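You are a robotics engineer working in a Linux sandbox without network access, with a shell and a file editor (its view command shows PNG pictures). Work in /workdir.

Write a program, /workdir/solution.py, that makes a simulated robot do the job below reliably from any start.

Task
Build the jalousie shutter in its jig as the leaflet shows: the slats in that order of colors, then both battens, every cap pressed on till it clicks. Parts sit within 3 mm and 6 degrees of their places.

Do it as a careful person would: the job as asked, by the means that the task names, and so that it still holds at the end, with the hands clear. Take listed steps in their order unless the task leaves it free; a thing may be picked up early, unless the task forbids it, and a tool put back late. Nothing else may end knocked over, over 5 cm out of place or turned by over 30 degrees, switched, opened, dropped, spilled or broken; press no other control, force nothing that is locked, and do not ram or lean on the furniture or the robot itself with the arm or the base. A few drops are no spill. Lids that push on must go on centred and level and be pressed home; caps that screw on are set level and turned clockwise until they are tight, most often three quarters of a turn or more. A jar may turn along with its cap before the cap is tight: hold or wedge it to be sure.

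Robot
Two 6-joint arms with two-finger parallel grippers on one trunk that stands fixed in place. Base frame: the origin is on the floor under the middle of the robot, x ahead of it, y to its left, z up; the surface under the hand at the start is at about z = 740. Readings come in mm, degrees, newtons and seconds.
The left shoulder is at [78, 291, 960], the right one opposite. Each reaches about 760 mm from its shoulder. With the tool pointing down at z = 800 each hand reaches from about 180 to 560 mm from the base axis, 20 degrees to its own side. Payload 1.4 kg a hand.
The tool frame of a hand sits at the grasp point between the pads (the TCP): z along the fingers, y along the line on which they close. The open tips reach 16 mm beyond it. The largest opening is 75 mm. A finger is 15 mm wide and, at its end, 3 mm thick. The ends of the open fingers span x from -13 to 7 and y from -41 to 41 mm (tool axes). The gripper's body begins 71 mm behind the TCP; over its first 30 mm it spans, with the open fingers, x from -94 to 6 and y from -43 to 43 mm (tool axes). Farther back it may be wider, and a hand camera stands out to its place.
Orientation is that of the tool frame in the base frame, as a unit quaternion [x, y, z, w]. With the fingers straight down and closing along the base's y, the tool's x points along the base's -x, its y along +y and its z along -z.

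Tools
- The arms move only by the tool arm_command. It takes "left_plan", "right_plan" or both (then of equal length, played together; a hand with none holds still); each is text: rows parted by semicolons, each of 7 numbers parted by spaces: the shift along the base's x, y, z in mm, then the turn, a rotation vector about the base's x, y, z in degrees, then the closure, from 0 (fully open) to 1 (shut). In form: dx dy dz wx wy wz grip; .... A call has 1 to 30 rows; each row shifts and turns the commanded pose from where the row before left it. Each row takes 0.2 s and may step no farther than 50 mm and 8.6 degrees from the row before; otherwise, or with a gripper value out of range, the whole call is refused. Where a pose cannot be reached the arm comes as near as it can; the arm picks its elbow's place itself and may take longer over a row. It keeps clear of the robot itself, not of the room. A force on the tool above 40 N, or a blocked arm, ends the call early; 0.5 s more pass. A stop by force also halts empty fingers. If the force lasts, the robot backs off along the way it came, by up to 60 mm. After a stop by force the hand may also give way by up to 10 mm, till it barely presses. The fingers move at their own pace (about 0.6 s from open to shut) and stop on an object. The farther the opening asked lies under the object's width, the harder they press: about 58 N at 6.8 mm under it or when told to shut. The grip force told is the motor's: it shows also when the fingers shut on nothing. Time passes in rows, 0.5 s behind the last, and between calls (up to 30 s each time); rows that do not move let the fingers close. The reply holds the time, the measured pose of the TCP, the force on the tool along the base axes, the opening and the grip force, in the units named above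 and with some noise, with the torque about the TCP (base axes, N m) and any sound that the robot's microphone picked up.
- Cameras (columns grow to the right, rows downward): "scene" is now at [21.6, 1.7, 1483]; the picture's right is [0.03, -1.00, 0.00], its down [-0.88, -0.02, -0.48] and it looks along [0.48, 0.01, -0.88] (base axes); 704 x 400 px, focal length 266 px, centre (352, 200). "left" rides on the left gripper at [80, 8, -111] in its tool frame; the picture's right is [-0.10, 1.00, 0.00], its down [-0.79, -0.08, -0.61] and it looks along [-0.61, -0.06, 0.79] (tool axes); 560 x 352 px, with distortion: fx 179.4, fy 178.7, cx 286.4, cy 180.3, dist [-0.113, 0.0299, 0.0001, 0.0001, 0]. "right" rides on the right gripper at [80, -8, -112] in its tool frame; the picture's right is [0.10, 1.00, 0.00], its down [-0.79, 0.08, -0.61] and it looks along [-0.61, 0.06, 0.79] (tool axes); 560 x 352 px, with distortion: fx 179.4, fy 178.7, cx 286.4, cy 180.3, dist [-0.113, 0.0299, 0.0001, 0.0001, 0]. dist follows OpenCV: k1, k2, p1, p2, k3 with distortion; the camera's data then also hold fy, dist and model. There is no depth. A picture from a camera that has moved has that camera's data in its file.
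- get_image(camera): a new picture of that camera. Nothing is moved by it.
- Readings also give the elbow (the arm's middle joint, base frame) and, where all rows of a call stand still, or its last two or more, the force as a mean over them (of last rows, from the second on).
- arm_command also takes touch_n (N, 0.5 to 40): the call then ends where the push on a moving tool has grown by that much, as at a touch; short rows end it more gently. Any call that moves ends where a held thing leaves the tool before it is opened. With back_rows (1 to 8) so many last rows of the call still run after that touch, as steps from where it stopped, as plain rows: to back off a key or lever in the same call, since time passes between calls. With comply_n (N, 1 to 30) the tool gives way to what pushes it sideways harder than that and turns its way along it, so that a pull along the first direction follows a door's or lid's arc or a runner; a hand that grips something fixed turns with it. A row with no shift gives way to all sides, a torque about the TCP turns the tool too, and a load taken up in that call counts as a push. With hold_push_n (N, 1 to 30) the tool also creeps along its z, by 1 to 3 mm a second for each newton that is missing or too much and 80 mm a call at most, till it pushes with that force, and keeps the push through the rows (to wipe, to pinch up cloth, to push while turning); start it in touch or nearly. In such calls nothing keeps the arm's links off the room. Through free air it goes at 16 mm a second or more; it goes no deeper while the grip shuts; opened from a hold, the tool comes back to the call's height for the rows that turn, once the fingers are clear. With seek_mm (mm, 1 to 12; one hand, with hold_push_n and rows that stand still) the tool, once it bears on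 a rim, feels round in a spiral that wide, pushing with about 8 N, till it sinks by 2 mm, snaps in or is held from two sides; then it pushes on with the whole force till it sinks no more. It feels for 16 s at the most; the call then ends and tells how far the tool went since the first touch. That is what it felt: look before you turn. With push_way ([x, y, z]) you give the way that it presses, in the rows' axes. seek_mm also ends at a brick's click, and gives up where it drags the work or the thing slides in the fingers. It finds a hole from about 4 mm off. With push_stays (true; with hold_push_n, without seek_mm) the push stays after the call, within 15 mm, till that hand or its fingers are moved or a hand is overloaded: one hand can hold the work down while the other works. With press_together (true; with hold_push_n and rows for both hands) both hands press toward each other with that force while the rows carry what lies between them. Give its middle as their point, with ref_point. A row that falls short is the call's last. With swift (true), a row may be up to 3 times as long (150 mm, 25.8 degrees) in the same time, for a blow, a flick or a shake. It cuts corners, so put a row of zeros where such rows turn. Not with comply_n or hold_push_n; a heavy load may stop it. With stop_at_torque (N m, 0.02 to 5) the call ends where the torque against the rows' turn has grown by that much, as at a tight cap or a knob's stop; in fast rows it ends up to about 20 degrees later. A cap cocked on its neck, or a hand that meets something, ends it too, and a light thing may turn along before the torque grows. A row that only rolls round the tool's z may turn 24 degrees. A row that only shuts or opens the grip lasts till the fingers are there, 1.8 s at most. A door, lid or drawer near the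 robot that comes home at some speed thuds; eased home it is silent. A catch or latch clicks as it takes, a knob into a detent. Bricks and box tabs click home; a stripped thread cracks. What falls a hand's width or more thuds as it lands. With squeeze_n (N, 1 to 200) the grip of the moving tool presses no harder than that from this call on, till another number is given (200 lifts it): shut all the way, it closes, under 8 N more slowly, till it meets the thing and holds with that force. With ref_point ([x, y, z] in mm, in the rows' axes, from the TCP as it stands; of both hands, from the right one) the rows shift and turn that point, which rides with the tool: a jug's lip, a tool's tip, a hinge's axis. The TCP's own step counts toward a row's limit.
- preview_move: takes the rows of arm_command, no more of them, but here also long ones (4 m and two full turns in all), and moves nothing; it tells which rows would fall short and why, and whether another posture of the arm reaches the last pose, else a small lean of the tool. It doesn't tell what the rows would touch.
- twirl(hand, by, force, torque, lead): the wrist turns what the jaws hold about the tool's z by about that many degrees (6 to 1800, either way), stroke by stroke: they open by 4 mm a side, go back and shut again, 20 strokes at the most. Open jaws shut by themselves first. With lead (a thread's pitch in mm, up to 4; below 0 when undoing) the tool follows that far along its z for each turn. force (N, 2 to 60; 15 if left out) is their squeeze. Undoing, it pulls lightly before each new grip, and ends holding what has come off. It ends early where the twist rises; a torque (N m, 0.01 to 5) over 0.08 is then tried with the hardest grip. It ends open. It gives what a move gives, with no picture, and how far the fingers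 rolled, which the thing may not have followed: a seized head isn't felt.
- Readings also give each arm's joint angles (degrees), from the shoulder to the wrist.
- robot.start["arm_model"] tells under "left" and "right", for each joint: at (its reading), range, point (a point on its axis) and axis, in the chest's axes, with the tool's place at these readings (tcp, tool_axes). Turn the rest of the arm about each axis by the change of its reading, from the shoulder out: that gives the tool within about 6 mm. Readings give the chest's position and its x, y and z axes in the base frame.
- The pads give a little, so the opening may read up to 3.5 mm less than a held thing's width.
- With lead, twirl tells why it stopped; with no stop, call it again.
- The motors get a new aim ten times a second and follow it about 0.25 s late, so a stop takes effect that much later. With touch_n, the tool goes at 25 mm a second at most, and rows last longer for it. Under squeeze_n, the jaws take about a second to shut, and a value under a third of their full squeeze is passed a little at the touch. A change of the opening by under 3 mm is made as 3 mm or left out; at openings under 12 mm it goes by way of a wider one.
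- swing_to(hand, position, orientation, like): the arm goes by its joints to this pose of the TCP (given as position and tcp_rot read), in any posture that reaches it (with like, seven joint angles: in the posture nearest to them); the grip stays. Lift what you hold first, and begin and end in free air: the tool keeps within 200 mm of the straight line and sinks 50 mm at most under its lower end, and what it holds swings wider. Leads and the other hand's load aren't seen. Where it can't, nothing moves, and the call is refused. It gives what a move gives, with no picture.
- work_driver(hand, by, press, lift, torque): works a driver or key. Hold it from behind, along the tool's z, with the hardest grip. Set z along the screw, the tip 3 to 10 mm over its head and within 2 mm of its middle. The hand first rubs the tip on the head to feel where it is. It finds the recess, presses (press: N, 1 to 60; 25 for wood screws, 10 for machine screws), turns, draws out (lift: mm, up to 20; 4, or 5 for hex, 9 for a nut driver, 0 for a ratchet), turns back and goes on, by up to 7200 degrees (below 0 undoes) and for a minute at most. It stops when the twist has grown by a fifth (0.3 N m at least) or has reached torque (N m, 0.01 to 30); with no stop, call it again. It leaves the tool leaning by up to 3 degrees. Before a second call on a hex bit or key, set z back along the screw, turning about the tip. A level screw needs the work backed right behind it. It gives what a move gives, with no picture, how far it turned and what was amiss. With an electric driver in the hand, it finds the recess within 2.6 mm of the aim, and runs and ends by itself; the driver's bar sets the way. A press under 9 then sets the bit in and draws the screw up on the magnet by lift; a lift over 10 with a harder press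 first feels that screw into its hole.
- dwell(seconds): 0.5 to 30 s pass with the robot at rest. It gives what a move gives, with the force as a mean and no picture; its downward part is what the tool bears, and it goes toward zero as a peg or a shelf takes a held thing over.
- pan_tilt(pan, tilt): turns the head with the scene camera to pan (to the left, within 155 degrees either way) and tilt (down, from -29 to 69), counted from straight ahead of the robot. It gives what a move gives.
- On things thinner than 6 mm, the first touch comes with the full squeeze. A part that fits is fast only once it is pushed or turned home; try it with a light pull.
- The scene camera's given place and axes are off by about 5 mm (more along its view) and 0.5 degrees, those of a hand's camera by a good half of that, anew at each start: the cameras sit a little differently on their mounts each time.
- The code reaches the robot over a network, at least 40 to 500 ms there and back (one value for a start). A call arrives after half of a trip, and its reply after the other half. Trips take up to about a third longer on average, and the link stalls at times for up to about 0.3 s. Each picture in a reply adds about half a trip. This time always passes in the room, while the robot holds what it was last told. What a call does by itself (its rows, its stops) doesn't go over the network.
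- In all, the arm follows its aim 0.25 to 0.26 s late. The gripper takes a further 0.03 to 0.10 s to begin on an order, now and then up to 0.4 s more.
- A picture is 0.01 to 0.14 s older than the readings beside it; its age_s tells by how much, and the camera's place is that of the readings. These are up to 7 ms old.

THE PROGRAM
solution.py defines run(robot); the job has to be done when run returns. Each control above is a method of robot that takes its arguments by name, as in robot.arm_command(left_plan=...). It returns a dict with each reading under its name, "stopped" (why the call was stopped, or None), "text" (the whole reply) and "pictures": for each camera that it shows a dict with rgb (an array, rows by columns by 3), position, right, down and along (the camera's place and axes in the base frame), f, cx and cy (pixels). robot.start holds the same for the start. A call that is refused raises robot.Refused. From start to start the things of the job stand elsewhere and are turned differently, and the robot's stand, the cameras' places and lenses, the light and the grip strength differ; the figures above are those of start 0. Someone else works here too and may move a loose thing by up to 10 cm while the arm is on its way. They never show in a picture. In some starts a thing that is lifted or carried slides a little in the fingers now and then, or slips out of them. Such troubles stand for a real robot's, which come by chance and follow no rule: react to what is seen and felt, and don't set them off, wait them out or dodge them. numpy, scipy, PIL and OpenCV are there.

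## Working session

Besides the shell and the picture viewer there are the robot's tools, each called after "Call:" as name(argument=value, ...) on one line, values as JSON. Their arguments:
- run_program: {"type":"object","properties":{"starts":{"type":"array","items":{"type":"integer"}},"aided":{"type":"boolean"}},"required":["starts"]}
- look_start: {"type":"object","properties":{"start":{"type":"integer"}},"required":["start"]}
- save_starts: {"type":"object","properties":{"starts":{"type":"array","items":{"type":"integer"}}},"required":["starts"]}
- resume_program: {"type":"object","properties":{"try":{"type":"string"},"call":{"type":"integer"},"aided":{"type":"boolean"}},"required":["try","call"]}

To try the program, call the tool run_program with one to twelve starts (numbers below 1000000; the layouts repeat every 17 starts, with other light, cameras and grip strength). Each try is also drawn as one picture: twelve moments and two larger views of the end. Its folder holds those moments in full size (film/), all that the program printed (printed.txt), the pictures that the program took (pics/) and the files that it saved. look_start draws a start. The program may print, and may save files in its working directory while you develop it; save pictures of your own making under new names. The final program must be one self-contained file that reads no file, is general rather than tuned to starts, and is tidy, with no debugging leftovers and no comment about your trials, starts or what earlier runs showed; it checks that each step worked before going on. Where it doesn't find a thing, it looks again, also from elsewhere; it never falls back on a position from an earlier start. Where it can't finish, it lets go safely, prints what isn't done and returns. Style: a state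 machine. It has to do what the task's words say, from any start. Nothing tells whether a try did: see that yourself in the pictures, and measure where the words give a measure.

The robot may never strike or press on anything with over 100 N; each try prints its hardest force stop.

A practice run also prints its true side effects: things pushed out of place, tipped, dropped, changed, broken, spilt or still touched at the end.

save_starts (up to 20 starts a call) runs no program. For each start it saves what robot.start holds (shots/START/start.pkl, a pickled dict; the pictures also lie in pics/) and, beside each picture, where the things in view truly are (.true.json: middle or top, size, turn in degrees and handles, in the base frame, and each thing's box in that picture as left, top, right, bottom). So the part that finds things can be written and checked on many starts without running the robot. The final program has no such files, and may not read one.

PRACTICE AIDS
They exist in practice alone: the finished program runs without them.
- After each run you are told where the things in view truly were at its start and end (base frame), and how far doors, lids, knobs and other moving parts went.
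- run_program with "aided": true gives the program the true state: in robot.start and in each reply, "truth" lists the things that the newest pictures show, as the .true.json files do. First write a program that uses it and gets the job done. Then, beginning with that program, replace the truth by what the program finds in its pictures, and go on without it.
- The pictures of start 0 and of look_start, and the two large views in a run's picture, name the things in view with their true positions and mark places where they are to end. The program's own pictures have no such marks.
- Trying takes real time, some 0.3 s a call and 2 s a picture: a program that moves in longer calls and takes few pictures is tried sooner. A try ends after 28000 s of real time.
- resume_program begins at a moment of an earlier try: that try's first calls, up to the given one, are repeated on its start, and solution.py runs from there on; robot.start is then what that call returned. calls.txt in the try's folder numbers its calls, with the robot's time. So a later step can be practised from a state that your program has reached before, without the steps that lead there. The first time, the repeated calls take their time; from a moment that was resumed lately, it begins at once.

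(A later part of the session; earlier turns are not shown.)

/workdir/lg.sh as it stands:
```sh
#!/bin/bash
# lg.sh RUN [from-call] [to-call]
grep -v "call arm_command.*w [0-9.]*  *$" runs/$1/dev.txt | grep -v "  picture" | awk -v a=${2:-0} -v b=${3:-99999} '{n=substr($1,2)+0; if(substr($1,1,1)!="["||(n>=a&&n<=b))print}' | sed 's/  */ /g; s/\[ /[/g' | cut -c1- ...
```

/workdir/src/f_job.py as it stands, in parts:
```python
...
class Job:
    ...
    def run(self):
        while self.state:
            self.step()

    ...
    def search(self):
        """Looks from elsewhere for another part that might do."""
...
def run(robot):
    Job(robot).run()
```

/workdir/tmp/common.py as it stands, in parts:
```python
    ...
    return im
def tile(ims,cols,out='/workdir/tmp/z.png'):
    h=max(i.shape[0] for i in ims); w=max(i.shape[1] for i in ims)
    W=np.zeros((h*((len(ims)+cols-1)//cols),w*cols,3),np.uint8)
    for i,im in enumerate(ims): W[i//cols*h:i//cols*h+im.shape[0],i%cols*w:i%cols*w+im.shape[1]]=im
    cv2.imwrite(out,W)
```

Call:
run_program(starts=[2,3,4,6,7,9,1,12], aided=true)

```text
start 2: the program ran to its end; ended at 1412 s after 565 calls; force stops 0; side effects: none; picture: runs/016_start2/film.png
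truly, at the start (base frame, mm): blue slat middle [484.0, 327.0, 771.0], turned -101.0 degrees; yellow slat middle [513.0, 484.0, 771.0], turned -101.0 degrees; red slat middle [491.0, 366.0, 771.0], turned -101.0 degrees; yellow slat middle [477.0, 288.0, 771.0], turned -101.0 degrees; blue slat middle [506.0, 445.0, 771.0], turned -101.0 degrees; red slat middle [499.0, 405.0, 771.0], turned -101.0 degrees; green batten middle [540.0, -298.0, 744.0], turned 171.0 degrees; green batten middle [673.0, -221.0, 744.0], turned -180.0 degrees; brass dome cap middle [412.0, -204.0, 747.0], turned 105.0 degrees; brass dome cap middle [616.0, -389.0, 747.0], turned -56.0 degrees; brass dome cap middle [353.0, -80.0, 747.0], turned -165.0 degrees; brass dome cap middle [433.0, -139.0, 747.0], turned -177.0 degrees; shutter frame middle [545.0, 80.0, 773.0], turned -90.0 degrees; slat holder middle [495.0, 386.0, 751.0], turned -101.0 degrees
truly, at the end (base frame, mm): blue slat middle [545.0, 171.0, 765.0], turned -90.0 degrees; yellow slat middle [544.0, 63.0, 765.0], turned -90.0 degrees; red slat middle [545.0, -9.0, 765.0], turned 90.0 degrees; yellow slat middle [544.0, 135.0, 765.0], turned -90.0 degrees; blue slat middle [545.0, 27.0, 765.0], turned -90.0 degrees; red slat middle [544.0, 99.0, 765.0], turned -90.0 degrees; green batten middle [628.0, 80.0, 792.0], turned 90.0 degrees; green batten middle [462.0, 79.0, 792.0], turned -90.0 degrees; brass dome cap middle [462.0, 190.0, 803.0], turned 95.0 degrees; brass dome cap middle [627.0, 190.0, 803.0], turned -101.0 degrees; brass dome cap middle [462.0, -30.0, 803.0], turned 137.0 degrees; slat holder middle [495.0, 385.0, 751.0], turned -101.0 degrees; yellow fork post middle [600.0, -725.0, 835.0], turned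 -90.0 degrees
hand_over: the part is not seen in the hand
hand_over: the part is not seen in the hand
hand_over: the grip missed the part and shut to 0 mm
align: the left arm cannot reach its pose
pick: the part cannot be gripped as planned
pick: the part cannot be gripped as planned
press: cap 2 does not go over its pin
the shutter is built
real 1689 s, robot 1412 s, calls 565

start 3: the program ran to its end; ended at 930 s after 370 calls; force stops 0; side effects: none; picture: runs/016_start3/film.png
truly, at the start (base frame, mm): blue slat middle [446.0, 404.0, 771.0], turned -101.0 degrees; yellow slat middle [476.0, 561.0, 771.0], turned -101.0 degrees; red slat middle [454.0, 443.0, 771.0], turned -101.0 degrees; yellow slat middle [439.0, 364.0, 771.0], turned -101.0 degrees; blue slat middle [468.0, 522.0, 771.0], turned -101.0 degrees; red slat middle [461.0, 482.0, 771.0], turned -101.0 degrees; green batten middle [628.0, -76.0, 744.0], turned 3.0 degrees; green batten middle [535.0, -160.0, 744.0], turned -2.0 degrees; brass dome cap middle [547.0, -259.0, 747.0], turned 142.0 degrees; brass dome cap middle [773.0, -267.0, 747.0], turned 26.0 degrees; brass dome cap middle [328.0, -125.0, 747.0], turned -122.0 degrees; brass dome cap middle [767.0, -178.0, 747.0], turned 177.0 degrees; shutter frame middle [595.0, 130.0, 773.0], turned -90.0 degrees; slat holder middle [457.0, 463.0, 751.0], turned -101.0 degrees
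truly, at the end (base frame, mm): blue slat middle [594.0, 221.0, 765.0], turned -90.0 degrees; yellow slat middle [595.0, 113.0, 765.0], turned -90.0 degrees; red slat middle [594.0, 149.0, 765.0], turned -90.0 degrees; yellow slat middle [594.0, 184.0, 765.0], turned -90.0 degrees; blue slat middle [596.0, 77.0, 765.0], turned -90.0 degrees; red slat middle [595.0, 41.0, 765.0], turned -90.0 degrees; green batten middle [512.0, 130.0, 792.0], turned 90.0 degrees; green batten middle [677.0, 130.0, 792.0], turned 90.0 degrees; brass dome cap middle [547.0, -259.0, 747.0], turned 142.0 degrees; brass dome cap middle [709.0, -177.0, 747.0], turned 26.0 degrees; brass dome cap middle [322.0, -206.0, 747.0], turned -107.0 degrees; brass dome cap middle [730.0, -331.0, 747.0], turned 176.0 degrees; slat holder middle [457.0, 463.0, 751.0], turned -101.0 degrees
align: the left arm cannot reach its pose
relay: the cap cannot be put down
relay: the cap cannot be put down
not done: cap 1, cap 2, cap 3, cap 4
real 1018 s, robot 929 s, calls 370

start 4: the program ran to its end; ended at 1708 s after 746 calls; force stops 0; side effects: none; picture: runs/016_start4/film.png
truly, at the start (base frame, mm): blue slat middle [423.0, 426.0, 771.0], turned -127.0 degrees; yellow slat middle [520.0, 553.0, 771.0], turned -127.0 degrees; red slat middle [447.0, 458.0, 771.0], turned -127.0 degrees; yellow slat middle [399.0, 395.0, 771.0], turned -127.0 degrees; blue slat middle [496.0, 522.0, 771.0], turned -127.0 degrees; red slat middle [472.0, 490.0, 771.0], turned -127.0 degrees; green batten middle [381.0, -308.0, 744.0], turned -178.0 degrees; green batten middle [429.0, -130.0, 744.0], turned 179.0 degrees; brass dome cap middle [628.0, -338.0, 747.0], turned -180.0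 degrees; brass dome cap middle [751.0, -140.0, 747.0], turned -138.0 degrees; brass dome cap middle [574.0, -198.0, 747.0], turned -137.0 degrees; brass dome cap middle [375.0, -9.0, 747.0], turned 62.0 degrees; shutter frame middle [595.0, 130.0, 773.0], turned -90.0 degrees; slat holder middle [459.0, 474.0, 751.0], turned -127.0 degrees
truly, at the end (base frame, mm): blue slat middle [595.0, 77.0, 765.0], turned -90.0 degrees; yellow slat middle [596.0, 113.0, 765.0], turned -90.0 degrees; red slat middle [596.0, 41.0, 765.0], turned -90.0 degrees; yellow slat middle [596.0, 185.0, 765.0], turned -90.0 degrees; blue slat middle [595.0, 221.0, 765.0], turned -90.0 degrees; red slat middle [595.0, 149.0, 765.0], turned -90.0 degrees; green batten middle [513.0, 130.0, 792.0], turned -91.0 degrees; green batten middle [678.0, 129.0, 792.0], turned -90.0 degrees; brass dome cap middle [513.0, 20.0, 803.0], turned -138.0 degrees; brass dome cap middle [513.0, 240.0, 803.0], turned -165.0 degrees; brass dome cap middle [678.0, 20.0, 803.0], turned 34.0 degrees; slat holder middle [460.0, 474.0, 751.0], turned -128.0 degrees; yellow fork post middle [650.0, -675.0, 835.0], turned -90.0 degrees
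align: the part is not seen in the hand
align: the part is not seen in the hand
present: the part is not seen in the hand
insert: the far batten does not go in
pick: stopped in row 7 (right hand): the held thing left the tool; the commanded pose is now the measured one
insert: the near batten has not gone in at both ends
insert: the near batten does not go in
align: the left arm cannot reach its pose
pick: the part is not where it was seen
press: cap 2 does not go over its pin
present: the part is not seen in the hand
press: cap 4 does not go over its pin
the shutter is built
real 2343 s, robot 1708 s, calls 746

start 6: the program ran to its end; ended at 2111 s after 781 calls; force stops 0; side effects: none; picture: runs/016_start6/film.png
truly, at the start (base frame, mm): blue slat middle [503.0, 231.0, 771.0], turned -79.0 degrees; yellow slat middle [473.0, 388.0, 771.0], turned -79.0 degrees; red slat middle [495.0, 271.0, 771.0], turned -79.0 degrees; yellow slat middle [511.0, 192.0, 771.0], turned -79.0 degrees; blue slat middle [480.0, 349.0, 771.0], turned -79.0 degrees; red slat middle [488.0, 310.0, 771.0], turned -79.0 degrees; green batten middle [609.0, -254.0, 744.0], turned 0.0 degrees; green batten middle [536.0, -315.0, 744.0], turned -1.0 degrees; brass dome cap middle [418.0, -389.0, 747.0], turned 72.0 degrees; brass dome cap middle [401.0, -101.0, 747.0], turned 85.0 degrees; brass dome cap middle [522.0, -388.0, 747.0], turned 58.0 degrees; shutter frame middle [545.0, -20.0, 773.0], turned -90.0 degrees; slat holder middle [492.0, 290.0, 751.0], turned -79.0 degrees
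truly, at the end (base frame, mm): blue slat middle [546.0, -72.0, 765.0], turned 90.0 degrees; yellow slat middle [547.0, 36.0, 765.0], turned -90.0 degrees; red slat middle [546.0, 0.0, 765.0], turned -90.0 degrees; yellow slat middle [545.0, -36.0, 765.0], turned -90.0 degrees; blue slat middle [546.0, 72.0, 765.0], turned -90.0 degrees; red slat middle [547.0, -108.0, 765.0], turned -90.0 degrees; green batten middle [628.0, -20.0, 792.0], turned 90.0 degrees; green batten middle [463.0, -20.0, 792.0], turned 90.0 degrees; brass dome cap middle [463.0, -129.0, 803.0], turned 176.0 degrees; brass dome cap middle [628.0, -129.0, 803.0], turned 124.0 degrees; slat holder middle [492.0, 290.0, 751.0], turned -79.0 degrees
align: the part is not seen in the hand
present: the part is not seen in the hand
insert: the far batten does not go in
choose: no grip brings a part to cap 4
search: no part for cap 4 is in sight
choose: no grip brings a part to cap 4
search: no part for cap 4 is in sight
not done: cap 4
real 2306 s, robot 2110 s, calls 781

start 7: the program ran to its end; ended at 1422 s after 618 calls; force stops 0; side effects: none; picture: runs/016_start7/film.png
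truly, at the start (base frame, mm): blue slat middle [391.0, 206.0, 771.0], turned -127.0 degrees; yellow slat middle [488.0, 333.0, 771.0], turned -127.0 degrees; red slat middle [416.0, 237.0, 771.0], turned -127.0 degrees; yellow slat middle [367.0, 174.0, 771.0], turned -127.0 degrees; blue slat middle [464.0, 301.0, 771.0], turned -127.0 degrees; red slat middle [440.0, 269.0, 771.0], turned -127.0 degrees; green batten middle [587.0, -317.0, 744.0], turned -5.0 degrees; green batten middle [441.0, -448.0, 744.0], turned -9.0 degrees; brass dome cap middle [460.0, -564.0, 747.0], turned 65.0 degrees; brass dome cap middle [671.0, -414.0, 747.0], turned -39.0 degrees; slat holder middle [428.0, 253.0, 751.0], turned -127.0 degrees; shutter frame middle [595.0, -70.0, 773.0], turned -90.0 degrees
truly, at the end (base frame, mm): blue slat middle [595.0, -123.0, 765.0], turned 90.0 degrees; yellow slat middle [596.0, -87.0, 765.0], turned 90.0 degrees; red slat middle [595.0, -159.0, 765.0], turned 90.0 degrees; yellow slat middle [595.0, -15.0, 765.0], turned -90.0 degrees; blue slat middle [596.0, 21.0, 765.0], turned -90.0 degrees; red slat middle [596.0, -51.0, 765.0], turned 90.0 degrees; green batten middle [678.0, -69.0, 792.0], turned 91.0 degrees; green batten middle [514.0, -69.0, 792.0], turned 90.0 degrees; brass dome cap middle [792.0, -322.0, 747.0], turned 16.0 degrees; brass dome cap middle [513.0, -180.0, 803.0], turned 133.0 degrees; shutter frame middle [595.0, -70.0, 773.0], turned -90.0 degrees; slat holder middle [421.0, 258.0, 751.0], turned -124.0 degrees
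rake: the right arm cannot reach its pose
rake: the right arm cannot reach its pose
pick: the part cannot be gripped as planned
rake: the part is not seen in the hand
rake: the part is not seen in the hand
press: cap 1 does not go over its pin
align: the right arm cannot reach its pose
choose: no grip brings a part to cap 4
search: no part for cap 4 is in sight
choose: no grip brings a part to cap 4
pose[:3, 3]
                ~~~~~~~~~~~~~~^^^^^^^^
  File "solution.py", line 319, in rays
    flat = cv2.undistortPointsIter(flat, np.eye(3), self.distortion, None, None, (cv2.TERM_CRITERIA_COUNT, 30, 0))
cv2.error: OpenCV(4.12.0) /io/opencv/modules/calib3d/src/undistort.dispatch.cpp:347: error: (-215:Assertion failed) CV_IS_MAT(_src) && CV_IS_MAT(_dst) && (_src->rows == 1 || _src->cols == 1) && (_dst->rows == 1 || _dst->cols == 1) && _src->cols + _src->rows - 1 == _dst->rows + _dst->cols - 1 && (CV_MAT_TYPE(_src->type) == CV_32FC2 || CV_MAT_TYPE(_src->type) == CV_64FC2) && (CV_MAT_TYPE(_dst->type) == CV_32FC2 || CV_MAT_TYPE(_dst->type) == CV_64FC2) in function 'cvUndistortPointsInternal'


real 1691 s, robot 1422 s, calls 618

start 9: the program ran to its end; ended at 2270 s after 924 calls; force stops 1, the hardest at 42 N; side effects: none; picture: runs/016_start9/film.png
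truly, at the start (base frame, mm): blue slat middle [461.0, 226.0, 771.0], turned -109.0 degrees; yellow slat middle [513.0, 377.0, 771.0], turned -109.0 degrees; red slat middle [474.0, 264.0, 771.0], turned -109.0 degrees; yellow slat middle [448.0, 188.0, 771.0], turned -109.0 degrees; blue slat middle [500.0, 339.0, 771.0], turned -109.0 degrees; red slat middle [487.0, 301.0, 771.0], turned -109.0 degrees; green batten middle [454.0, -53.0, 744.0], turned -92.0 degrees; green batten middle [697.0, -294.0, 744.0], turned 6.0 degrees; brass dome cap middle [573.0, -478.0, 747.0], turned -127.0 degrees; brass dome cap middle [492.0, -270.0, 747.0], turned -147.0 degrees; brass dome cap middle [756.0, -379.0, 747.0], turned 20.0 degrees; slat holder middle [481.0, 283.0, 751.0], turned -109.0 degrees
truly, at the end (base frame, mm): blue slat middle [645.0, -73.0, 765.0], turned -90.0 degrees; yellow slat middle [647.0, 35.0, 765.0], turned -90.0 degrees; red slat middle [646.0, -1.0, 765.0], turned 90.0 degrees; yellow slat middle [645.0, -37.0, 765.0], turned 90.0 degrees; blue slat middle [646.0, 71.0, 765.0], turned -90.0 degrees; red slat middle [646.0, -109.0, 765.0], turned 90.0 degrees; green batten middle [729.0, -20.0, 792.0], turned -90.0 degrees; green batten middle [563.0, -19.0, 792.0], turned 90.0 degrees; brass dome cap middle [573.0, -478.0, 747.0], turned -127.0 degrees; brass dome cap middle [492.0, -270.0, 747.0], turned -147.0 degrees; brass dome cap middle [756.0, -379.0, 747.0], turned 20.0 degrees; slat holder middle [481.0, 283.0, 751.0], turned -109.0 degrees
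hand_over: the right arm cannot reach its pose
hand_over: the part is not seen in the hand
hand_over: the right arm cannot reach its pose
insert: stopped in row 6 (right hand): the force on the tool passed its limit at 42 N (the readings are from after the stop); the commanded pose is now the measured one
pick: the part is no longer in its place
pick: the part is no longer in its place
hand_over: the part is not seen in the hand
align: the right arm cannot reach its pose
align: the left arm cannot reach its pose
pick: the part cannot be gripped as planned
pick: the part cannot be gripped as planned
choose: no grip brings a part to cap 2
search: no part for cap 2 is in sight
choose: no grip brings a part to cap 2
search: no part for cap 2 is in sight
not done: cap 2, cap 3, cap 4
real 2549 s, robot 2270 s, calls 924

start 1: the program ran to its end; ended at 961 s after 437 calls; force stops 0; side effects: jal cap0 is still touched; picture: runs/016_start1/film.png
truly, at the start (base frame, mm): blue slat middle [455.0, 443.0, 771.0], turned -69.0 degrees; yellow slat middle [397.0, 592.0, 771.0], turned -69.0 degrees; red slat middle [441.0, 480.0, 771.0], turned -69.0 degrees; yellow slat middle [470.0, 405.0, 771.0], turned -69.0 degrees; blue slat middle [412.0, 554.0, 771.0], turned -69.0 degrees; red slat middle [426.0, 517.0, 771.0], turned -69.0 degrees; green batten middle [620.0, -46.0, 744.0], turned -2.0 degrees; green batten middle [630.0, -134.0, 744.0], turned -176.0 degrees; brass dome cap middle [497.0, -248.0, 747.0], turned -2.0 degrees; brass dome cap middle [540.0, -219.0, 747.0], turned 98.0 degrees; brass dome cap middle [614.0, -216.0, 747.0], turned 29.0 degrees; brass dome cap middle [444.0, -236.0, 747.0], turned 10.0 degrees; shutter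 frame middle [545.0, 180.0, 773.0], turned -90.0 degrees; slat holder middle [434.0, 498.0, 751.0], turned -69.0 degrees; yellow fork post middle [600.0, -625.0, 835.0], turned -90.0 degrees; yellow fork post middle [600.0, -685.0, 835.0], turned -90.0 degrees
truly, at the end (base frame, mm): blue slat middle [545.0, 271.0, 765.0], turned -90.0 degrees; yellow slat middle [543.0, 163.0, 765.0], turned -90.0 degrees; red slat middle [544.0, 199.0, 765.0], turned -90.0 degrees; yellow slat middle [544.0, 235.0, 765.0], turned -90.0 degrees; blue slat middle [543.0, 127.0, 765.0], turned -90.0 degrees; red slat middle [545.0, 91.0, 765.0], turned -90.0 degrees; green batten middle [461.0, 180.0, 792.0], turned 90.0 degrees; green batten middle [626.0, 180.0, 792.0], turned 90.0 degrees; brass dome cap middle [626.0, 290.0, 837.0], turned 66.0 degrees; brass dome cap middle [540.0, -219.0, 747.0], turned 98.0 degrees; brass dome cap middle [614.0, -216.0, 747.0], turned 29.0 degrees; brass dome cap middle [627.0, 70.0, 803.0], turned 40.0 degrees; shutter frame middle [544.0, 180.0, 773.0], turned -90.0 degrees; leaflet middle [802.0, 282.0, 873.0], turned -88.0 degrees; slat holder middle [434.0, 498.0, 751.0], turned -69.0 degrees; yellow fork post middle [600.0, -625.0, 835.0], turned -90.0 degrees
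pick: the part is no longer in its place
press: cap 2 does not click
align: the part is not seen in the hand
relay: the cap cannot be put down
relay: the cap cannot be put down
not done: cap 2, cap 3, cap 4
real 1165 s, robot 961 s, calls 437

start 12: the program ran to its end; ended at 1168 s after 531 calls; force stops 0; side effects: none; picture: runs/016_start12/film.png
truly, at the start (base frame, mm): blue slat middle [466.0, 290.0, 771.0], turned -100.0 degrees; yellow slat middle [494.0, 447.0, 771.0], turned -100.0 degrees; red slat middle [473.0, 329.0, 771.0], turned -100.0 degrees; yellow slat middle [459.0, 250.0, 771.0], turned -100.0 degrees; blue slat middle [487.0, 408.0, 771.0], turned -100.0 degrees; red slat middle [480.0, 369.0, 771.0], turned -100.0 degrees; green batten middle [594.0, -232.0, 744.0], turned -3.0 degrees; green batten middle [465.0, -478.0, 744.0], turned 83.0 degrees; brass dome cap middle [641.0, -284.0, 747.0], turned 121.0 degrees; brass dome cap middle [323.0, -299.0, 747.0], turned 33.0 degrees; brass dome cap middle [309.0, -170.0, 747.0], turned -170.0 degrees; brass dome cap middle [376.0, -97.0, 747.0], turned -142.0 degrees; shutter frame middle [545.0, 30.0, 773.0], turned -90.0 degrees; slat holder middle [477.0, 349.0, 751.0], turned -100.0 degrees
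truly, at the end (base frame, mm): blue slat middle [544.0, 121.0, 765.0], turned -90.0 degrees; yellow slat middle [546.0, 13.0, 765.0], turned -90.0 degrees; red slat middle [544.0, 49.0, 765.0], turned -90.0 degrees; yellow slat middle [545.0, 85.0, 765.0], turned -90.0 degrees; blue slat middle [544.0, -23.0, 765.0], turned 90.0 degrees; red slat middle [544.0, -59.0, 765.0], turned -90.0 degrees; green batten middle [463.0, 30.0, 792.0], turned 90.0 degrees; green batten middle [628.0, 31.0, 792.0], turned 90.0 degrees; brass dome cap middle [627.0, -80.0, 803.0], turned 139.0 degrees; brass dome cap middle [462.0, 140.0, 803.0], turned 3.0 degrees; brass dome cap middle [627.0, 140.0, 803.0], turned -104.0 degrees; brass dome cap middle [462.0, -80.0, 803.0], turned -84.0 degrees; slat holder middle [477.0, 349.0, 751.0], turned -100.0 degrees; yellow fork post middle [600.0, -775.0, 835.0], turned -90.0 degrees
align: the part is not seen in the hand
insert: the far batten does not go in
insert: the part is not seen in the hand
pick: the part is no longer in its place
the shutter is built
real 1383 s, robot 1168 s, calls 531
```

```bash
cd /workdir && cat > ev.sh <<'E'
#!/bin/bash
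# ev.sh RUN pattern before after : log around the prints that match
./lg.sh $1 | grep -v " Frame n" | sed 's/ sd .*//; s/ [0-9]*s\/[0-9]*s\]/]/' | grep -v "STATE recover" | grep -m ${5:-1} -B ${3:-8} -A ${4:-3} "PRINT $2" | cut -c1-170
E
chmod +x ev.sh; echo == 3; ./ev.sh 016_start3 "align: the left" 16 6; echo == 1; ./ev.sh 016_start1 "press: cap 2" 16 16
```

```text
== 3
[351] stock br[-49, -388, 7] br[134, -459, 7] br[113, -305, 7] br[-268, -254, 7]
[351] STATE choose cap 1 right
[351] chose left [331. -108. 747.] pad [0. 0. 2.] z [0.78 0. -0.63] cost [3.67]
[351] STATE pick cap 1 left
[353] f159 Cap n=26 share=1.00 [(26, 26)] moved [0.63 1.57 -0.32 -0.01 -0. -0.02]
[353] locate True [-267.5 -258.9 6.7] truth err [-0.5 -3.9 -0.3]
[355] settled left [-0.84 -0.76 -0.21 -0.06 0.25 0.17] q [50. 42. 110. -16. 58. -28.]
[356] f160 Cap n=26 share=1.00 [(26, 26)] moved [-0.05 1.42 -0.31 -0.01 0. -0.04]
[356] locate True [-267.6 -260.9 6.4] truth err [-0.6 -5.9 -0.6]
[357] settled left [0.74 -0.91 -0.16 -0.05 0.18 0.06] q [50. 45. 109. -19. 58. -28.]
[359] line end left [1.43 0.04 0.6 -0.23 -0.17 0.26]
[359] STATE carry cap 1 left
[359] STATE present cap 1 left
[363] f163 Cap n=26 share=0.84 [(9, 9), (17, 22)] moved [-4.91 2.16 2.24 -4.08 -6.89 -0.67]
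[363] locate True [78.6 -106.8 98.8] truth err [0.6 -0.8 0.8] in berth axes [-3.89 3.21 35.76 -4.16 -7.05 -0.37]
[363] STATE align cap 1 left
[363] PRINT align: the left arm cannot reach its pose
[363] STATE carry cap 1 left
[363] STATE relay cap 1 left
[363] PRINT relay: the cap cannot be put down
[363] STATE carry cap 1 left
[363] STATE relay cap 1 left
[363] PRINT relay: the cap cannot be put down
== 1
[389] locate True [69.5 -396.6 6.4] truth err [0.5 -0.6 -0.6]
[391] settled left [1.12 -0.72 3.32 -0.21 -0.18 0.1 ] q [51. 79. 35. 10. 87. -7.]
[392] f192 Cap n=24 share=1.00 [(24, 24)] moved [-0.75 1.24 -0.55 -0.01 -0. 0. ]
[392] locate True [-46.5 -430.4 6.2] truth err [1.5 -2.4 -0.8]
[395] settled left [-0.52 0.2 -1.21 0.12 0.18 -0.11] q [52. 83. 33. 9. 87. -7.]
[397] line end left [0.07 0.09 -0.02 0.07 0.12 -0.13]
[397] STATE carry cap 2 left
[397] STATE present cap 2 left
[402] f195 Cap n=33 share=0.85 [(15, 19), (18, 20)] moved [-3.19 -1.1 1.75 0.39 -0.24 0.03]
[402] locate True [77.8 109.3 97.4] truth err [-1.2 -0.7 0.4] in berth axes [-4.74 -0.74 34.37 0.33 0.2 -0.18]
[402] STATE align cap 2 left
[407] settled left [0. 0.22 -0.77 0.1 0.19 0.05] q [6. 43. 96. -10. 111. 11.]
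[409] f197 Cap n=32 share=0.80 [(15, 20), (17, 20)] moved [0.43 0.02 0.14 0.07 -0.2 0.02]
[409] locate True [82.5 109.3 73. ] truth err [-1.5 -0.7 0. ] in berth axes [-0.04 -0.68 10.04 0.07 0.06 -0.13]
[409] STATE press cap 2 left
[410] line end left [1.98 0.28 4.91 0.14 -0.78 0.15]
[415] PRINT press: cap 2 does not click
[416] line end right [1.95 1.18 0.3 0.55 -0.37 0.1 ]
[417] line end left [1.74 -0.42 1.85 -0.08 -0.47 -0.21]
[417] STATE carry cap 2 left
[417] STATE present cap 2 left
[424] f200 Cap n=21 share=0.68 [(4, 13), (17, 18)] moved [0.8 -0.13 0.82 -1.72 -8.55 0.89]
[424] locate True [82.8 109. 98.7] truth err [0.8 0. -0.3] in berth axes [0.29 -0.96 35.67 -1.97 -8.55 0.86]
[424] STATE align cap 2 left
[425] settled left [0.44 -0.5 0.38 0.02 -0.07 -0.22] q [1. 44. 89. 1. 87. -10.]
[427] f202 Cap n=11 share=0.33 [(4, 15), (7, 18)] moved [-0.32 -0.03 -0.24 -0.05 -0.15 0.01]
[427] locate False [82. 107.9 74.8] truth err [1. -0.1 -0.2] in berth axes [-0.5 -2.07 11.81 -0.05 -0.04 -0.29]
[427] f203 Cap n=21 share=0.51 [(14, 19), (7, 22)] moved [0.2 -0.31 -0.28 4.8 37.82 -1.37]
[427] locate False [82. 107.9 74.8] truth err [1. -0.1 -0.2] in berth axes [-0.5 -2.07 11.81 -0.05 -0.04 -0.29]
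[427] f204 Cap n=14 share=0.70 [(4, 9), (5, 11)] moved [-1.12 -0.05 4.23 1.55 12.04 7.9 ]
[427] locate True [80.9 107.9 79. ] truth err [-0.1 -0.1 4. ] in berth axes [-1.62 -2.13 16.04 1.43 12.01 7.62]
[432] settled left [0.97 -0.94 2.02 0.11 -0.31 -0.06] q [-2. 42. 103. -22. 78. -15.]
[434] f206 Cap n=7 share=0.29 [(4, 8), (3, 16)] moved [0.28 0.22 -0.12 -0.42 -1.18 -0.33]
```

```bash
cd /workdir && grep "^\[41[0-7] " runs/016_start1/dev.txt | cut -c1-150; echo; for s in 1 2 3 4 6 7 9 12; do echo == $s; ./lg.sh 016_start$s | grep -v " Frame n" | sed 's/ sd .*//; s/ [0-9]*s\/[0-9]*s\]/]/' | awk '/STATE press/{print last; p=1} /locate.*berth axes/{last=$0} p&&/line end/{print; p=0} /PRINT press|heard/{print}' | sed 's/locate True \[[^]]*\]//; s/call arm_command//' | cut -c1-130; done
```

```text
[410 891s/1007s]       call arm_command left 13  F [-4.4, -1.4, 10.2] w 14.5  
[410 891s/1007s]     line end left [ 1.98  0.28  4.91  0.14 -0.78  0.15]
[411 892s/1011s]       call arm_command left 3  F [-7.2, 0.0, 12.2] w 14.5  
[412 894s/1014s]       call arm_command left 3  F [-1.5, -0.9, 16.1] w 14.5  
[413 895s/1017s]       call arm_command left 3  F [-4.0, -0.1, 19.5] w 14.5  
[414 896s/1021s]       call arm_command left 3  F [2.8, -1.1, 21.0] w 14.5  
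[415 898s/1025s]       call arm_command left 5  F [-5.8, 0.7, 1.1] w 14.5  
[415 898s/1025s] PRINT press: cap 2 does not click
[415 898s/1025s] STATE recover cap 2 left
[416 899s/1029s]       call arm_command right 3  F [8.7, 7.2, 0.4] w 74.8  
[416 899s/1029s]     line end right [ 1.95  1.18  0.3   0.55 -0.37  0.1 ]
[417 901s/1034s]       call arm_command left 9  F [5.2, 0.4, -3.0] w 14.5  
[417 901s/1034s]     line end left [ 1.74 -0.42  1.85 -0.08 -0.47 -0.21]
[417 901s/1034s] STATE carry cap 2 left
[417 901s/1034s] STATE present cap 2 left

== 1
[376]  truth err [0.8 -0.5 -0.4] in berth axes [-0.74 -0.47 11.6 -0.15 -0.37 -0.04]
[378] line end left [0.7 -0.41 1.12 -0.27 -0.44 -0.18]
[380]  left 3 F [-3.8, 1.3, 15.2] w 14.5 ['heard: snap']
[409]  truth err [-1.5 -0.7 0. ] in berth axes [-0.04 -0.68 10.04 0.07 0.06 -0.13]
[410] line end left [1.98 0.28 4.91 0.14 -0.78 0.15]
[415] PRINT press: cap 2 does not click
== 2
[464]  truth err [0.4 0.4 0.8] in berth axes [-0.07 -0.59 11.8 0.09 -0.1 -0.04]
[465] line end right [0.26 0.01 2.17 0.04 -0.2 -0.09]
[467]  right 3 F [-7.1, -4.5, 16.3] w 14.8 ['heard: snap']
[493]  truth err [-2.7 0. 0.6] in berth axes [-0.2 0.02 10.63 1.44 -1.28 1.96]
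[494] line end left [4.98 -1.54 7.77 -0.4 -1.26 -0.04]
[494] PRINT press: cap 2 does not go over its pin
[505]  truth err [0. -0.2 1.1] in berth axes [-0.5 -1.19 12.12 -0.57 -0.01 0.03]
[506] line end left [1.12 0.61 1.99 -0.25 -0.19 0.02]
[507]  left 3 F [-1.8, 0.1, 12.0] w 14.2 ['heard: snap']
[529]  truth err [-0.1 -0.3 0.6] in berth axes [0.41 -0.25 11.6 -0.05 -0.13 0.18]
[530] line end right [-0.05 -0.02 1.81 -0.16 -0.07 0.08]
[532]  right 3 F [2.0, -0.2, 18.6] w 14.5 ['heard: snap']
[555]  truth err [0.8 -0.2 0.8] in berth axes [-0.69 0.85 10.77 -0.17 0.12 -0.05]
[557] line end left [0.01 -1.15 1.62 -0.43 -0.24 -0.17]
[559]  left 3 F [-0.8, 1.2, 16.9] w 14.2 ['heard: snap']
== 3
== 4
[528]  truth err [0. 0.4 0.5] in berth axes [-0.5 -0.62 11.52 0.22 -0.15 0.14]
[532] line end left [0.65 0.1 1.83 0.12 -0.19 -0.02]
[535]  left 3 F [-5.7, 1.8, 21.1] w 14.4 ['heard: snap']
[583]  truth err [-0.1 1.1 0.7] in berth axes [0.44 -0.87 11.71 -0.78 0.93 -0.05]
[587] line end left [0.05 0.19 6.01 -0.2 -0.1 0.48]
[587] PRINT press: cap 2 does not go over its pin
[609]  truth err [1.1 -0.7 2.1] in berth axes [-0.35 -1.74 14.15 -1.25 -0.69 -0.31]
[614] line end left [1.85 0.45 2.25 0.24 -0.86 0.17]
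[616]  left 3 F [-7.9, 2.1, 11.5] w 14.9 ['heard: snap']
[644]  truth err [0.2 0.7 -0.1] in berth axes [0.69 -0.32 10.94 0.77 -0.61 1.41]
[646] line end right [0.6 0.21 1.67 0.2 -0.17 0.05]
[647]  right 3 F [3.7, 3.7, 13.6] w 14.6 ['heard: snap']
[687]  truth err [4.4 6.4 0. ] in berth axes [-0.09 -0.57 12.04 0.47 -0.08 -1.04]
[688] line end right [-1.78 -0.62 6.67 0.02 0.48 -0.04]
[688] PRINT press: cap 4 does not go over its pin
[732]  truth err [-1.5 1.2 0.4] in berth axes [-0.96 0.18 12.41 0.22 1.06 0.95]
[737] line end left [0.26 0.93 1.33 0.63 0.03 0.22]
[740]  left 3 F [0.5, 1.1, 22.7] w 14.9 ['heard: snap']
== 6
[437]  truth err [-0.6 -1. -0. ] in berth axes [-1.14 -0.02 11. -0.09 -0.12 0.09]
[439] line end right [0.29 0.5 1.1 -0.25 -0.15 0.2 ]
[441]  right 3 F [-8.5, -2.5, 16.5] w 14.2 ['heard: snap']
[464]  truth err [-0.5 -0.9 0.7] in berth axes [0.01 0.07 11.68 -0.11 -0.16 0.05]
[465] line end left [0.27 0.24 1.05 -0.02 -0.03 0.02]
[468]  left 3 F [-6.5, -0.1, 22.3] w 14.2 ['heard: snap']
[492]  truth err [-1.3 -0.7 0.8] in berth axes [0.22 0.34 10.84 0.83 -2.64 1.65]
[496] line end right [-0.12 0.28 2.03 -0.22 0.15 0.15]
[498]  right 3 F [-5.1, -2.4, 19.2] w 14.4 ['heard: snap']
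== 7
[412]  truth err [-0.4 -1. -0.1] in berth axes [0.08 1.01 9.92 -0.26 0.77 0.43]
[417] line end right [0.53 0.9 6.42 0.01 -0.22 0.2 ]
[417] PRINT press: cap 1 does not go over its pin
[439]  truth err [0.7 -0.3 0.7] in berth axes [-0.77 -0.32 10.69 0.08 -0. -0.12]
[440] line end right [2.02 0.78 2.44 0.24 -0.62 -0.09]
[441]  right 3 F [-11.2, -1.7, 8.8] w 14.9 ['heard: snap']
[498]  truth err [-0.4 -0.8 0.2] in berth axes [0.14 -0.76 13.17 -0.13 0.31 -0.09]
[504] line end left [0.52 -0.4 1.56 -0.16 -0.13 -0.11]
[507]  left 3 F [0.3, -0.7, 19.7] w 14.4 ['heard: snap']
[533]  truth err [-1. -0.1 0.6] in berth axes [-0.52 -0.07 10.59 2.74 -2.46 -0.92]
[534] line end right [0.48 -0.02 2.62 0.08 0.08 -0.03]
[536]  right 3 F [1.4, 0.8, 15.1] w 14.4 ['heard: snap']
== 9
[633]  truth err [-0.9 -0.3 -0.1] in berth axes [-0.37 -0.27 6.94 0.21 1.06 0.35]
[639] line end right [0.28 -0.48 1.82 -0.16 -0.09 -0.24]
[641]  right 3 F [-0.1, -0.7, 14.9] w 13.3 ['heard: snap', 'stops so far: 1, the hardest at 42 N']
== 12
[432]  truth err [0.4 -0.4 1.1] in berth axes [-0.11 0.57 9.09 -0.5 -1.9 1.03]
[433] line end right [0.42 -0.2 3.67 0.04 -0.17 -0.08]
[435]  right 3 F [5.5, 2.3, 13.2] w 14.3 ['heard: snap']
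[462]  truth err [-0.4 0.2 -0.3] in berth axes [-0.94 0.2 10.69 -0.53 -0.3 -0.17]
[468] line end left [0.46 0.04 5.32 -0.25 0.07 -0.11]
[471]  left 3 F [-0.9, -0.6, 20.3] w 14.9 ['heard: snap']
[496]  truth err [-0.1 -0.7 -0.1] in berth axes [-0.63 0.29 10.92 0.63 -1.03 0.43]
[497] line end right [0.35 -0.77 1.99 -0.21 0.12 -0.43]
[499]  right 3 F [-4.4, -3.5, 14.1] w 14.3 ['heard: snap']
[522]  truth err [0.9 -0.4 1.1] in berth axes [0.36 -0.36 10.12 -0.22 0.23 0.09]
[523] line end right [0.44 0.27 2.01 -0. -0.25 -0.33]
[525]  right 3 F [-2.9, -3.8, 18.2] w 14.9 ['heard: snap']
```

```bash
cd /workdir && grep -h "^\[493 .*Cap n" runs/016_start2/dev.txt | cut -c1-130; grep -h "^\[\(583\|687\) .*Cap n" runs/016_start4/dev.txt | cut -c1-130; grep -h "^\[412 .*Cap n" runs/016_start7/dev.txt | cut -c1-130
cat > ovz.py <<'E'
import cv2,numpy as np,sys
# ovz.py run fNNN ... [run fNNN ...] -> tmp/z.png ; crops around the marked points
out=[]; S=330
for a in sys.argv[1:]:
    if '_' in a: run=a; continue
    im=cv2.imread(f'runs/{run}/ov/f{int(a):03d}.jpg'); h=704 if im.shape[1]==1120 else 800
    for k in range(im.shape[0]//h):
        v=im[k*h:(k+1)*h]; b,g,r=[v[...,i].astype(int) for i in range(3)]
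        m=((g>190)&(r<110)&(b<110))|((r>190)&(b>190)&(g<110)); m[:24]=0
        ys,xs=np.nonzero(m)
        if len(xs)<3: c=cv2.resize(v,(S,S))
        else:
            x0,x1=np.percentile(xs,(1,99)); y0,y1=np.percentile(ys,(1,99)); s=int(max(x1-x0,y1-y0,70)/2+22); cx,cy=int((x0+x1)/2),int((y0+y1)/2)
            p=cv2.copyMakeBorder(v,s,s,s,s,cv2.BORDER_CONSTANT); c=cv2.resize(p[cy:cy+2*s,cx:cx+2*s],(S,S),interpolation=cv2.INTER_CUBIC)
        cv2.putText(c,f'{run[9:]}:{a}.{k}',(3,14),0,.5,(0,255,255),1); out.append(c)
cols=min(len(out),4 if len(out)>6 or len(out)==4 else 3); out+=[out[0]*0]*(-len(out)%cols)
cv2.imwrite('tmp/z.png',np.vstack([np.hstack(out[i:i+cols]) for i in range(0,len(out),cols)]))
E
f(){ grep -h "^\[$2 .*Cap n" runs/$1/dev.txt | tail -1 | sed 's/.* f\([0-9]*\) .*/\1/'; }
python3 ovz.py 016_start1 197 200 016_start2 $(f 016_start2 493) 016_start4 $(f 016_start4 583) $(f 016_start4 687) 016_start3 163
```

```text
[493 1238s/1425s]     f253 Cap n=29 share=0.74 [(14, 17), (15, 22)] moved [ 0.56  0.13  0.01  1.6  -1.5   1.83] sd [0.43 0.28 0.26
[583 1341s/1766s]     f286 Cap n=28 share=0.74 [(10, 18), (18, 20)] moved [ 0.65 -0.17 -0.28 -0.7   0.94 -0.01] sd [0.58 0.3  0.31
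[687 1567s/2129s]     f329 Cap n=17 share=0.63 [(0, 7), (17, 20)] moved [-0.37 -0.75 -0.41  0.57  0.04 -1.29] sd [0.6  0.86 0.28 1
[412 933s/1073s]     f199 Cap n=33 share=0.75 [(14, 22), (19, 22)] moved [ 0.12  0.18 -0.12 -0.06  0.71  0.28] sd [0.41 0.26 0.25 
```

View /workdir/tmp/z.png

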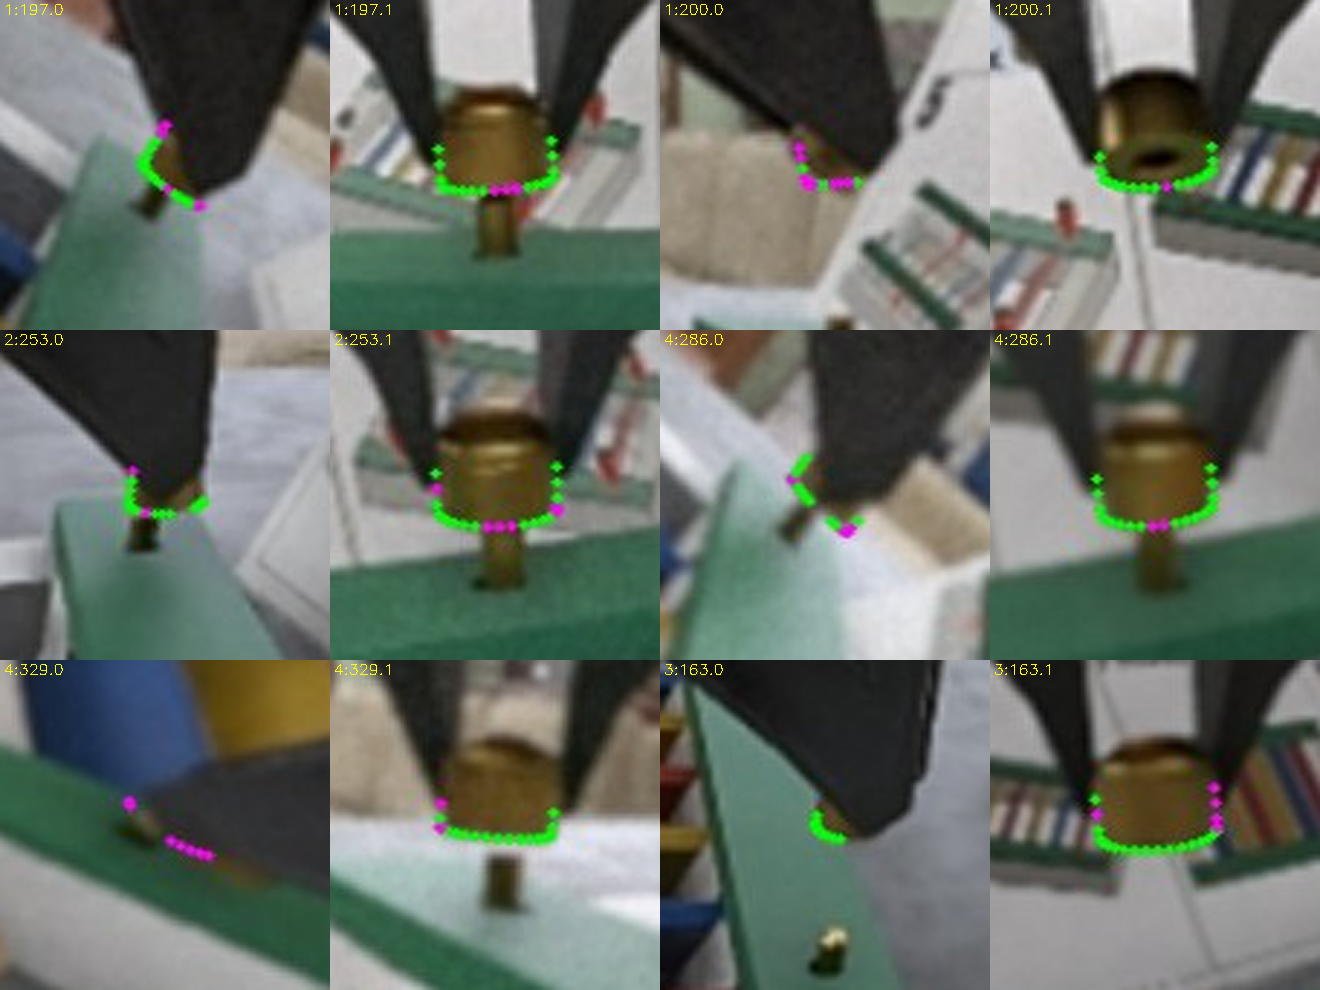

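```bash
cd /workdir && grep -h "^\[49[0-3] " runs/016_start2/dev.txt | cut -c1-200 | grep -v "call arm"; grep -h "^\[68[0-7] " runs/016_start4/dev.txt | cut -c1-200 | grep -v "call arm"; python3 - <<'E'
import cv2,numpy as np,re
def last(run,call,k):
    return [int(re.search(r' f(\d+) ',l).group(1)) for l in open(f'runs/{run}/dev.txt') if re.match(r'\[(%s) '%call,l) and 'Frame n' in l][k]
a=cv2.imread('runs/016_start2/ov/f%03d.jpg'%last('016_start2','48[0-9]|49[0-3]',-3))
import glob
ims=[cv2.imread(f) for f in ('runs/016_start2/ov/f253.jpg','runs/016_start4/ov/f329.jpg')]
cv2.imwrite('tmp/z.png',np.vstack([a,ims[0][:704],ims[1][:704]]))
E
```

```text
[491 1238s/1421s]     settled left [-0.09  0.22 -0.67 -0.05  0.17  0.17] q [12. 49. 81.  7. 92. -1.]
[492 1238s/1423s]       picture right
[493 1238s/1424s]       picture left
[493 1238s/1424s]     f252 Frame n=48 share=0.75 [(43, 58), (5, 6)] moved [-0.13 -0.2   0.02 -0.02  0.03 -0.02] sd [0.21 0.12 0.21 0.05 0.06 0.08]
[493 1238s/1425s]     f253 Cap n=29 share=0.74 [(14, 17), (15, 22)] moved [ 0.56  0.13  0.01  1.6  -1.5   1.83] sd [0.43 0.28 0.26 1.14 1.41 1.19]
[493 1238s/1425s]     locate True [ 82.3 110.   73.6] truth err [-2.7  0.   0.6] in berth axes [-0.2   0.02 10.63  1.44 -1.28  1.96]
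[493 1238s/1425s] STATE press cap 2 left
[680 1552s/2100s]       picture right
[680 1552s/2100s]     f325 Frame n=15 share=0.37 [(4, 28), (11, 13)] moved [-0.82  0.55 -0.04 -0.01  0.03  0.1 ] sd [0.28 0.37 0.31 0.1  0.1  0.1 ]
[680 1552s/2101s]     f326 Cap n=18 share=0.53 [(1, 14), (17, 20)] moved [-0.09  0.46  0.35 -3.13  0.46  1.03] sd [0.65 0.87 0.22 1.29 1.23 1.2 ]
[680 1552s/2101s]     locate False [-82.5 109.4  72.9] truth err [ 4.5  6.4 -0.1] in berth axes [-0.03 -0.63  9.94 -0.06  0.21  0.22]
[680 1552s/2102s]     f327 Cap n=17 share=0.61 [(0, 9), (17, 19)] moved [ 0.78 -0.16  0.82  5.07 -6.72 -1.67] sd [2.6  4.13 0.42 3.92 3.04 2.97]
[680 1552s/2102s]     locate True [-81.8 109.2  73.8] truth err [5.2 6.2 0.8] in berth axes [ 0.75 -0.8  10.76  4.95 -6.55 -1.44]
[685 1567s/2126s]     settled right [ 0.3   0.18  1.46 -0.09 -0.12  0.25] q [49. 78. 27. 21. 83. -4.]
[686 1567s/2127s]       picture left
[687 1567s/2128s]       picture right
[687 1567s/2128s]     f328 Frame n=32 share=0.33 [(29, 83), (3, 13)] moved [-1.6   1.   -0.38 -0.16 -0.09  0.27] sd [0.3  0.41 0.35 0.09 0.09 0.1 ]
[687 1567s/2129s]     f329 Cap n=17 share=0.63 [(0, 7), (17, 20)] moved [-0.37 -0.75 -0.41  0.57  0.04 -1.29] sd [0.6  0.86 0.28 1.37 1.22 1.2 ]
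[687 1567s/2129s]     locate True [-82.6 109.4  75. ] truth err [4.4 6.4 0. ] in berth axes [-0.09 -0.57 12.04  0.47 -0.08 -1.04]
[687 1567s/2129s] STATE press cap 4 right
```

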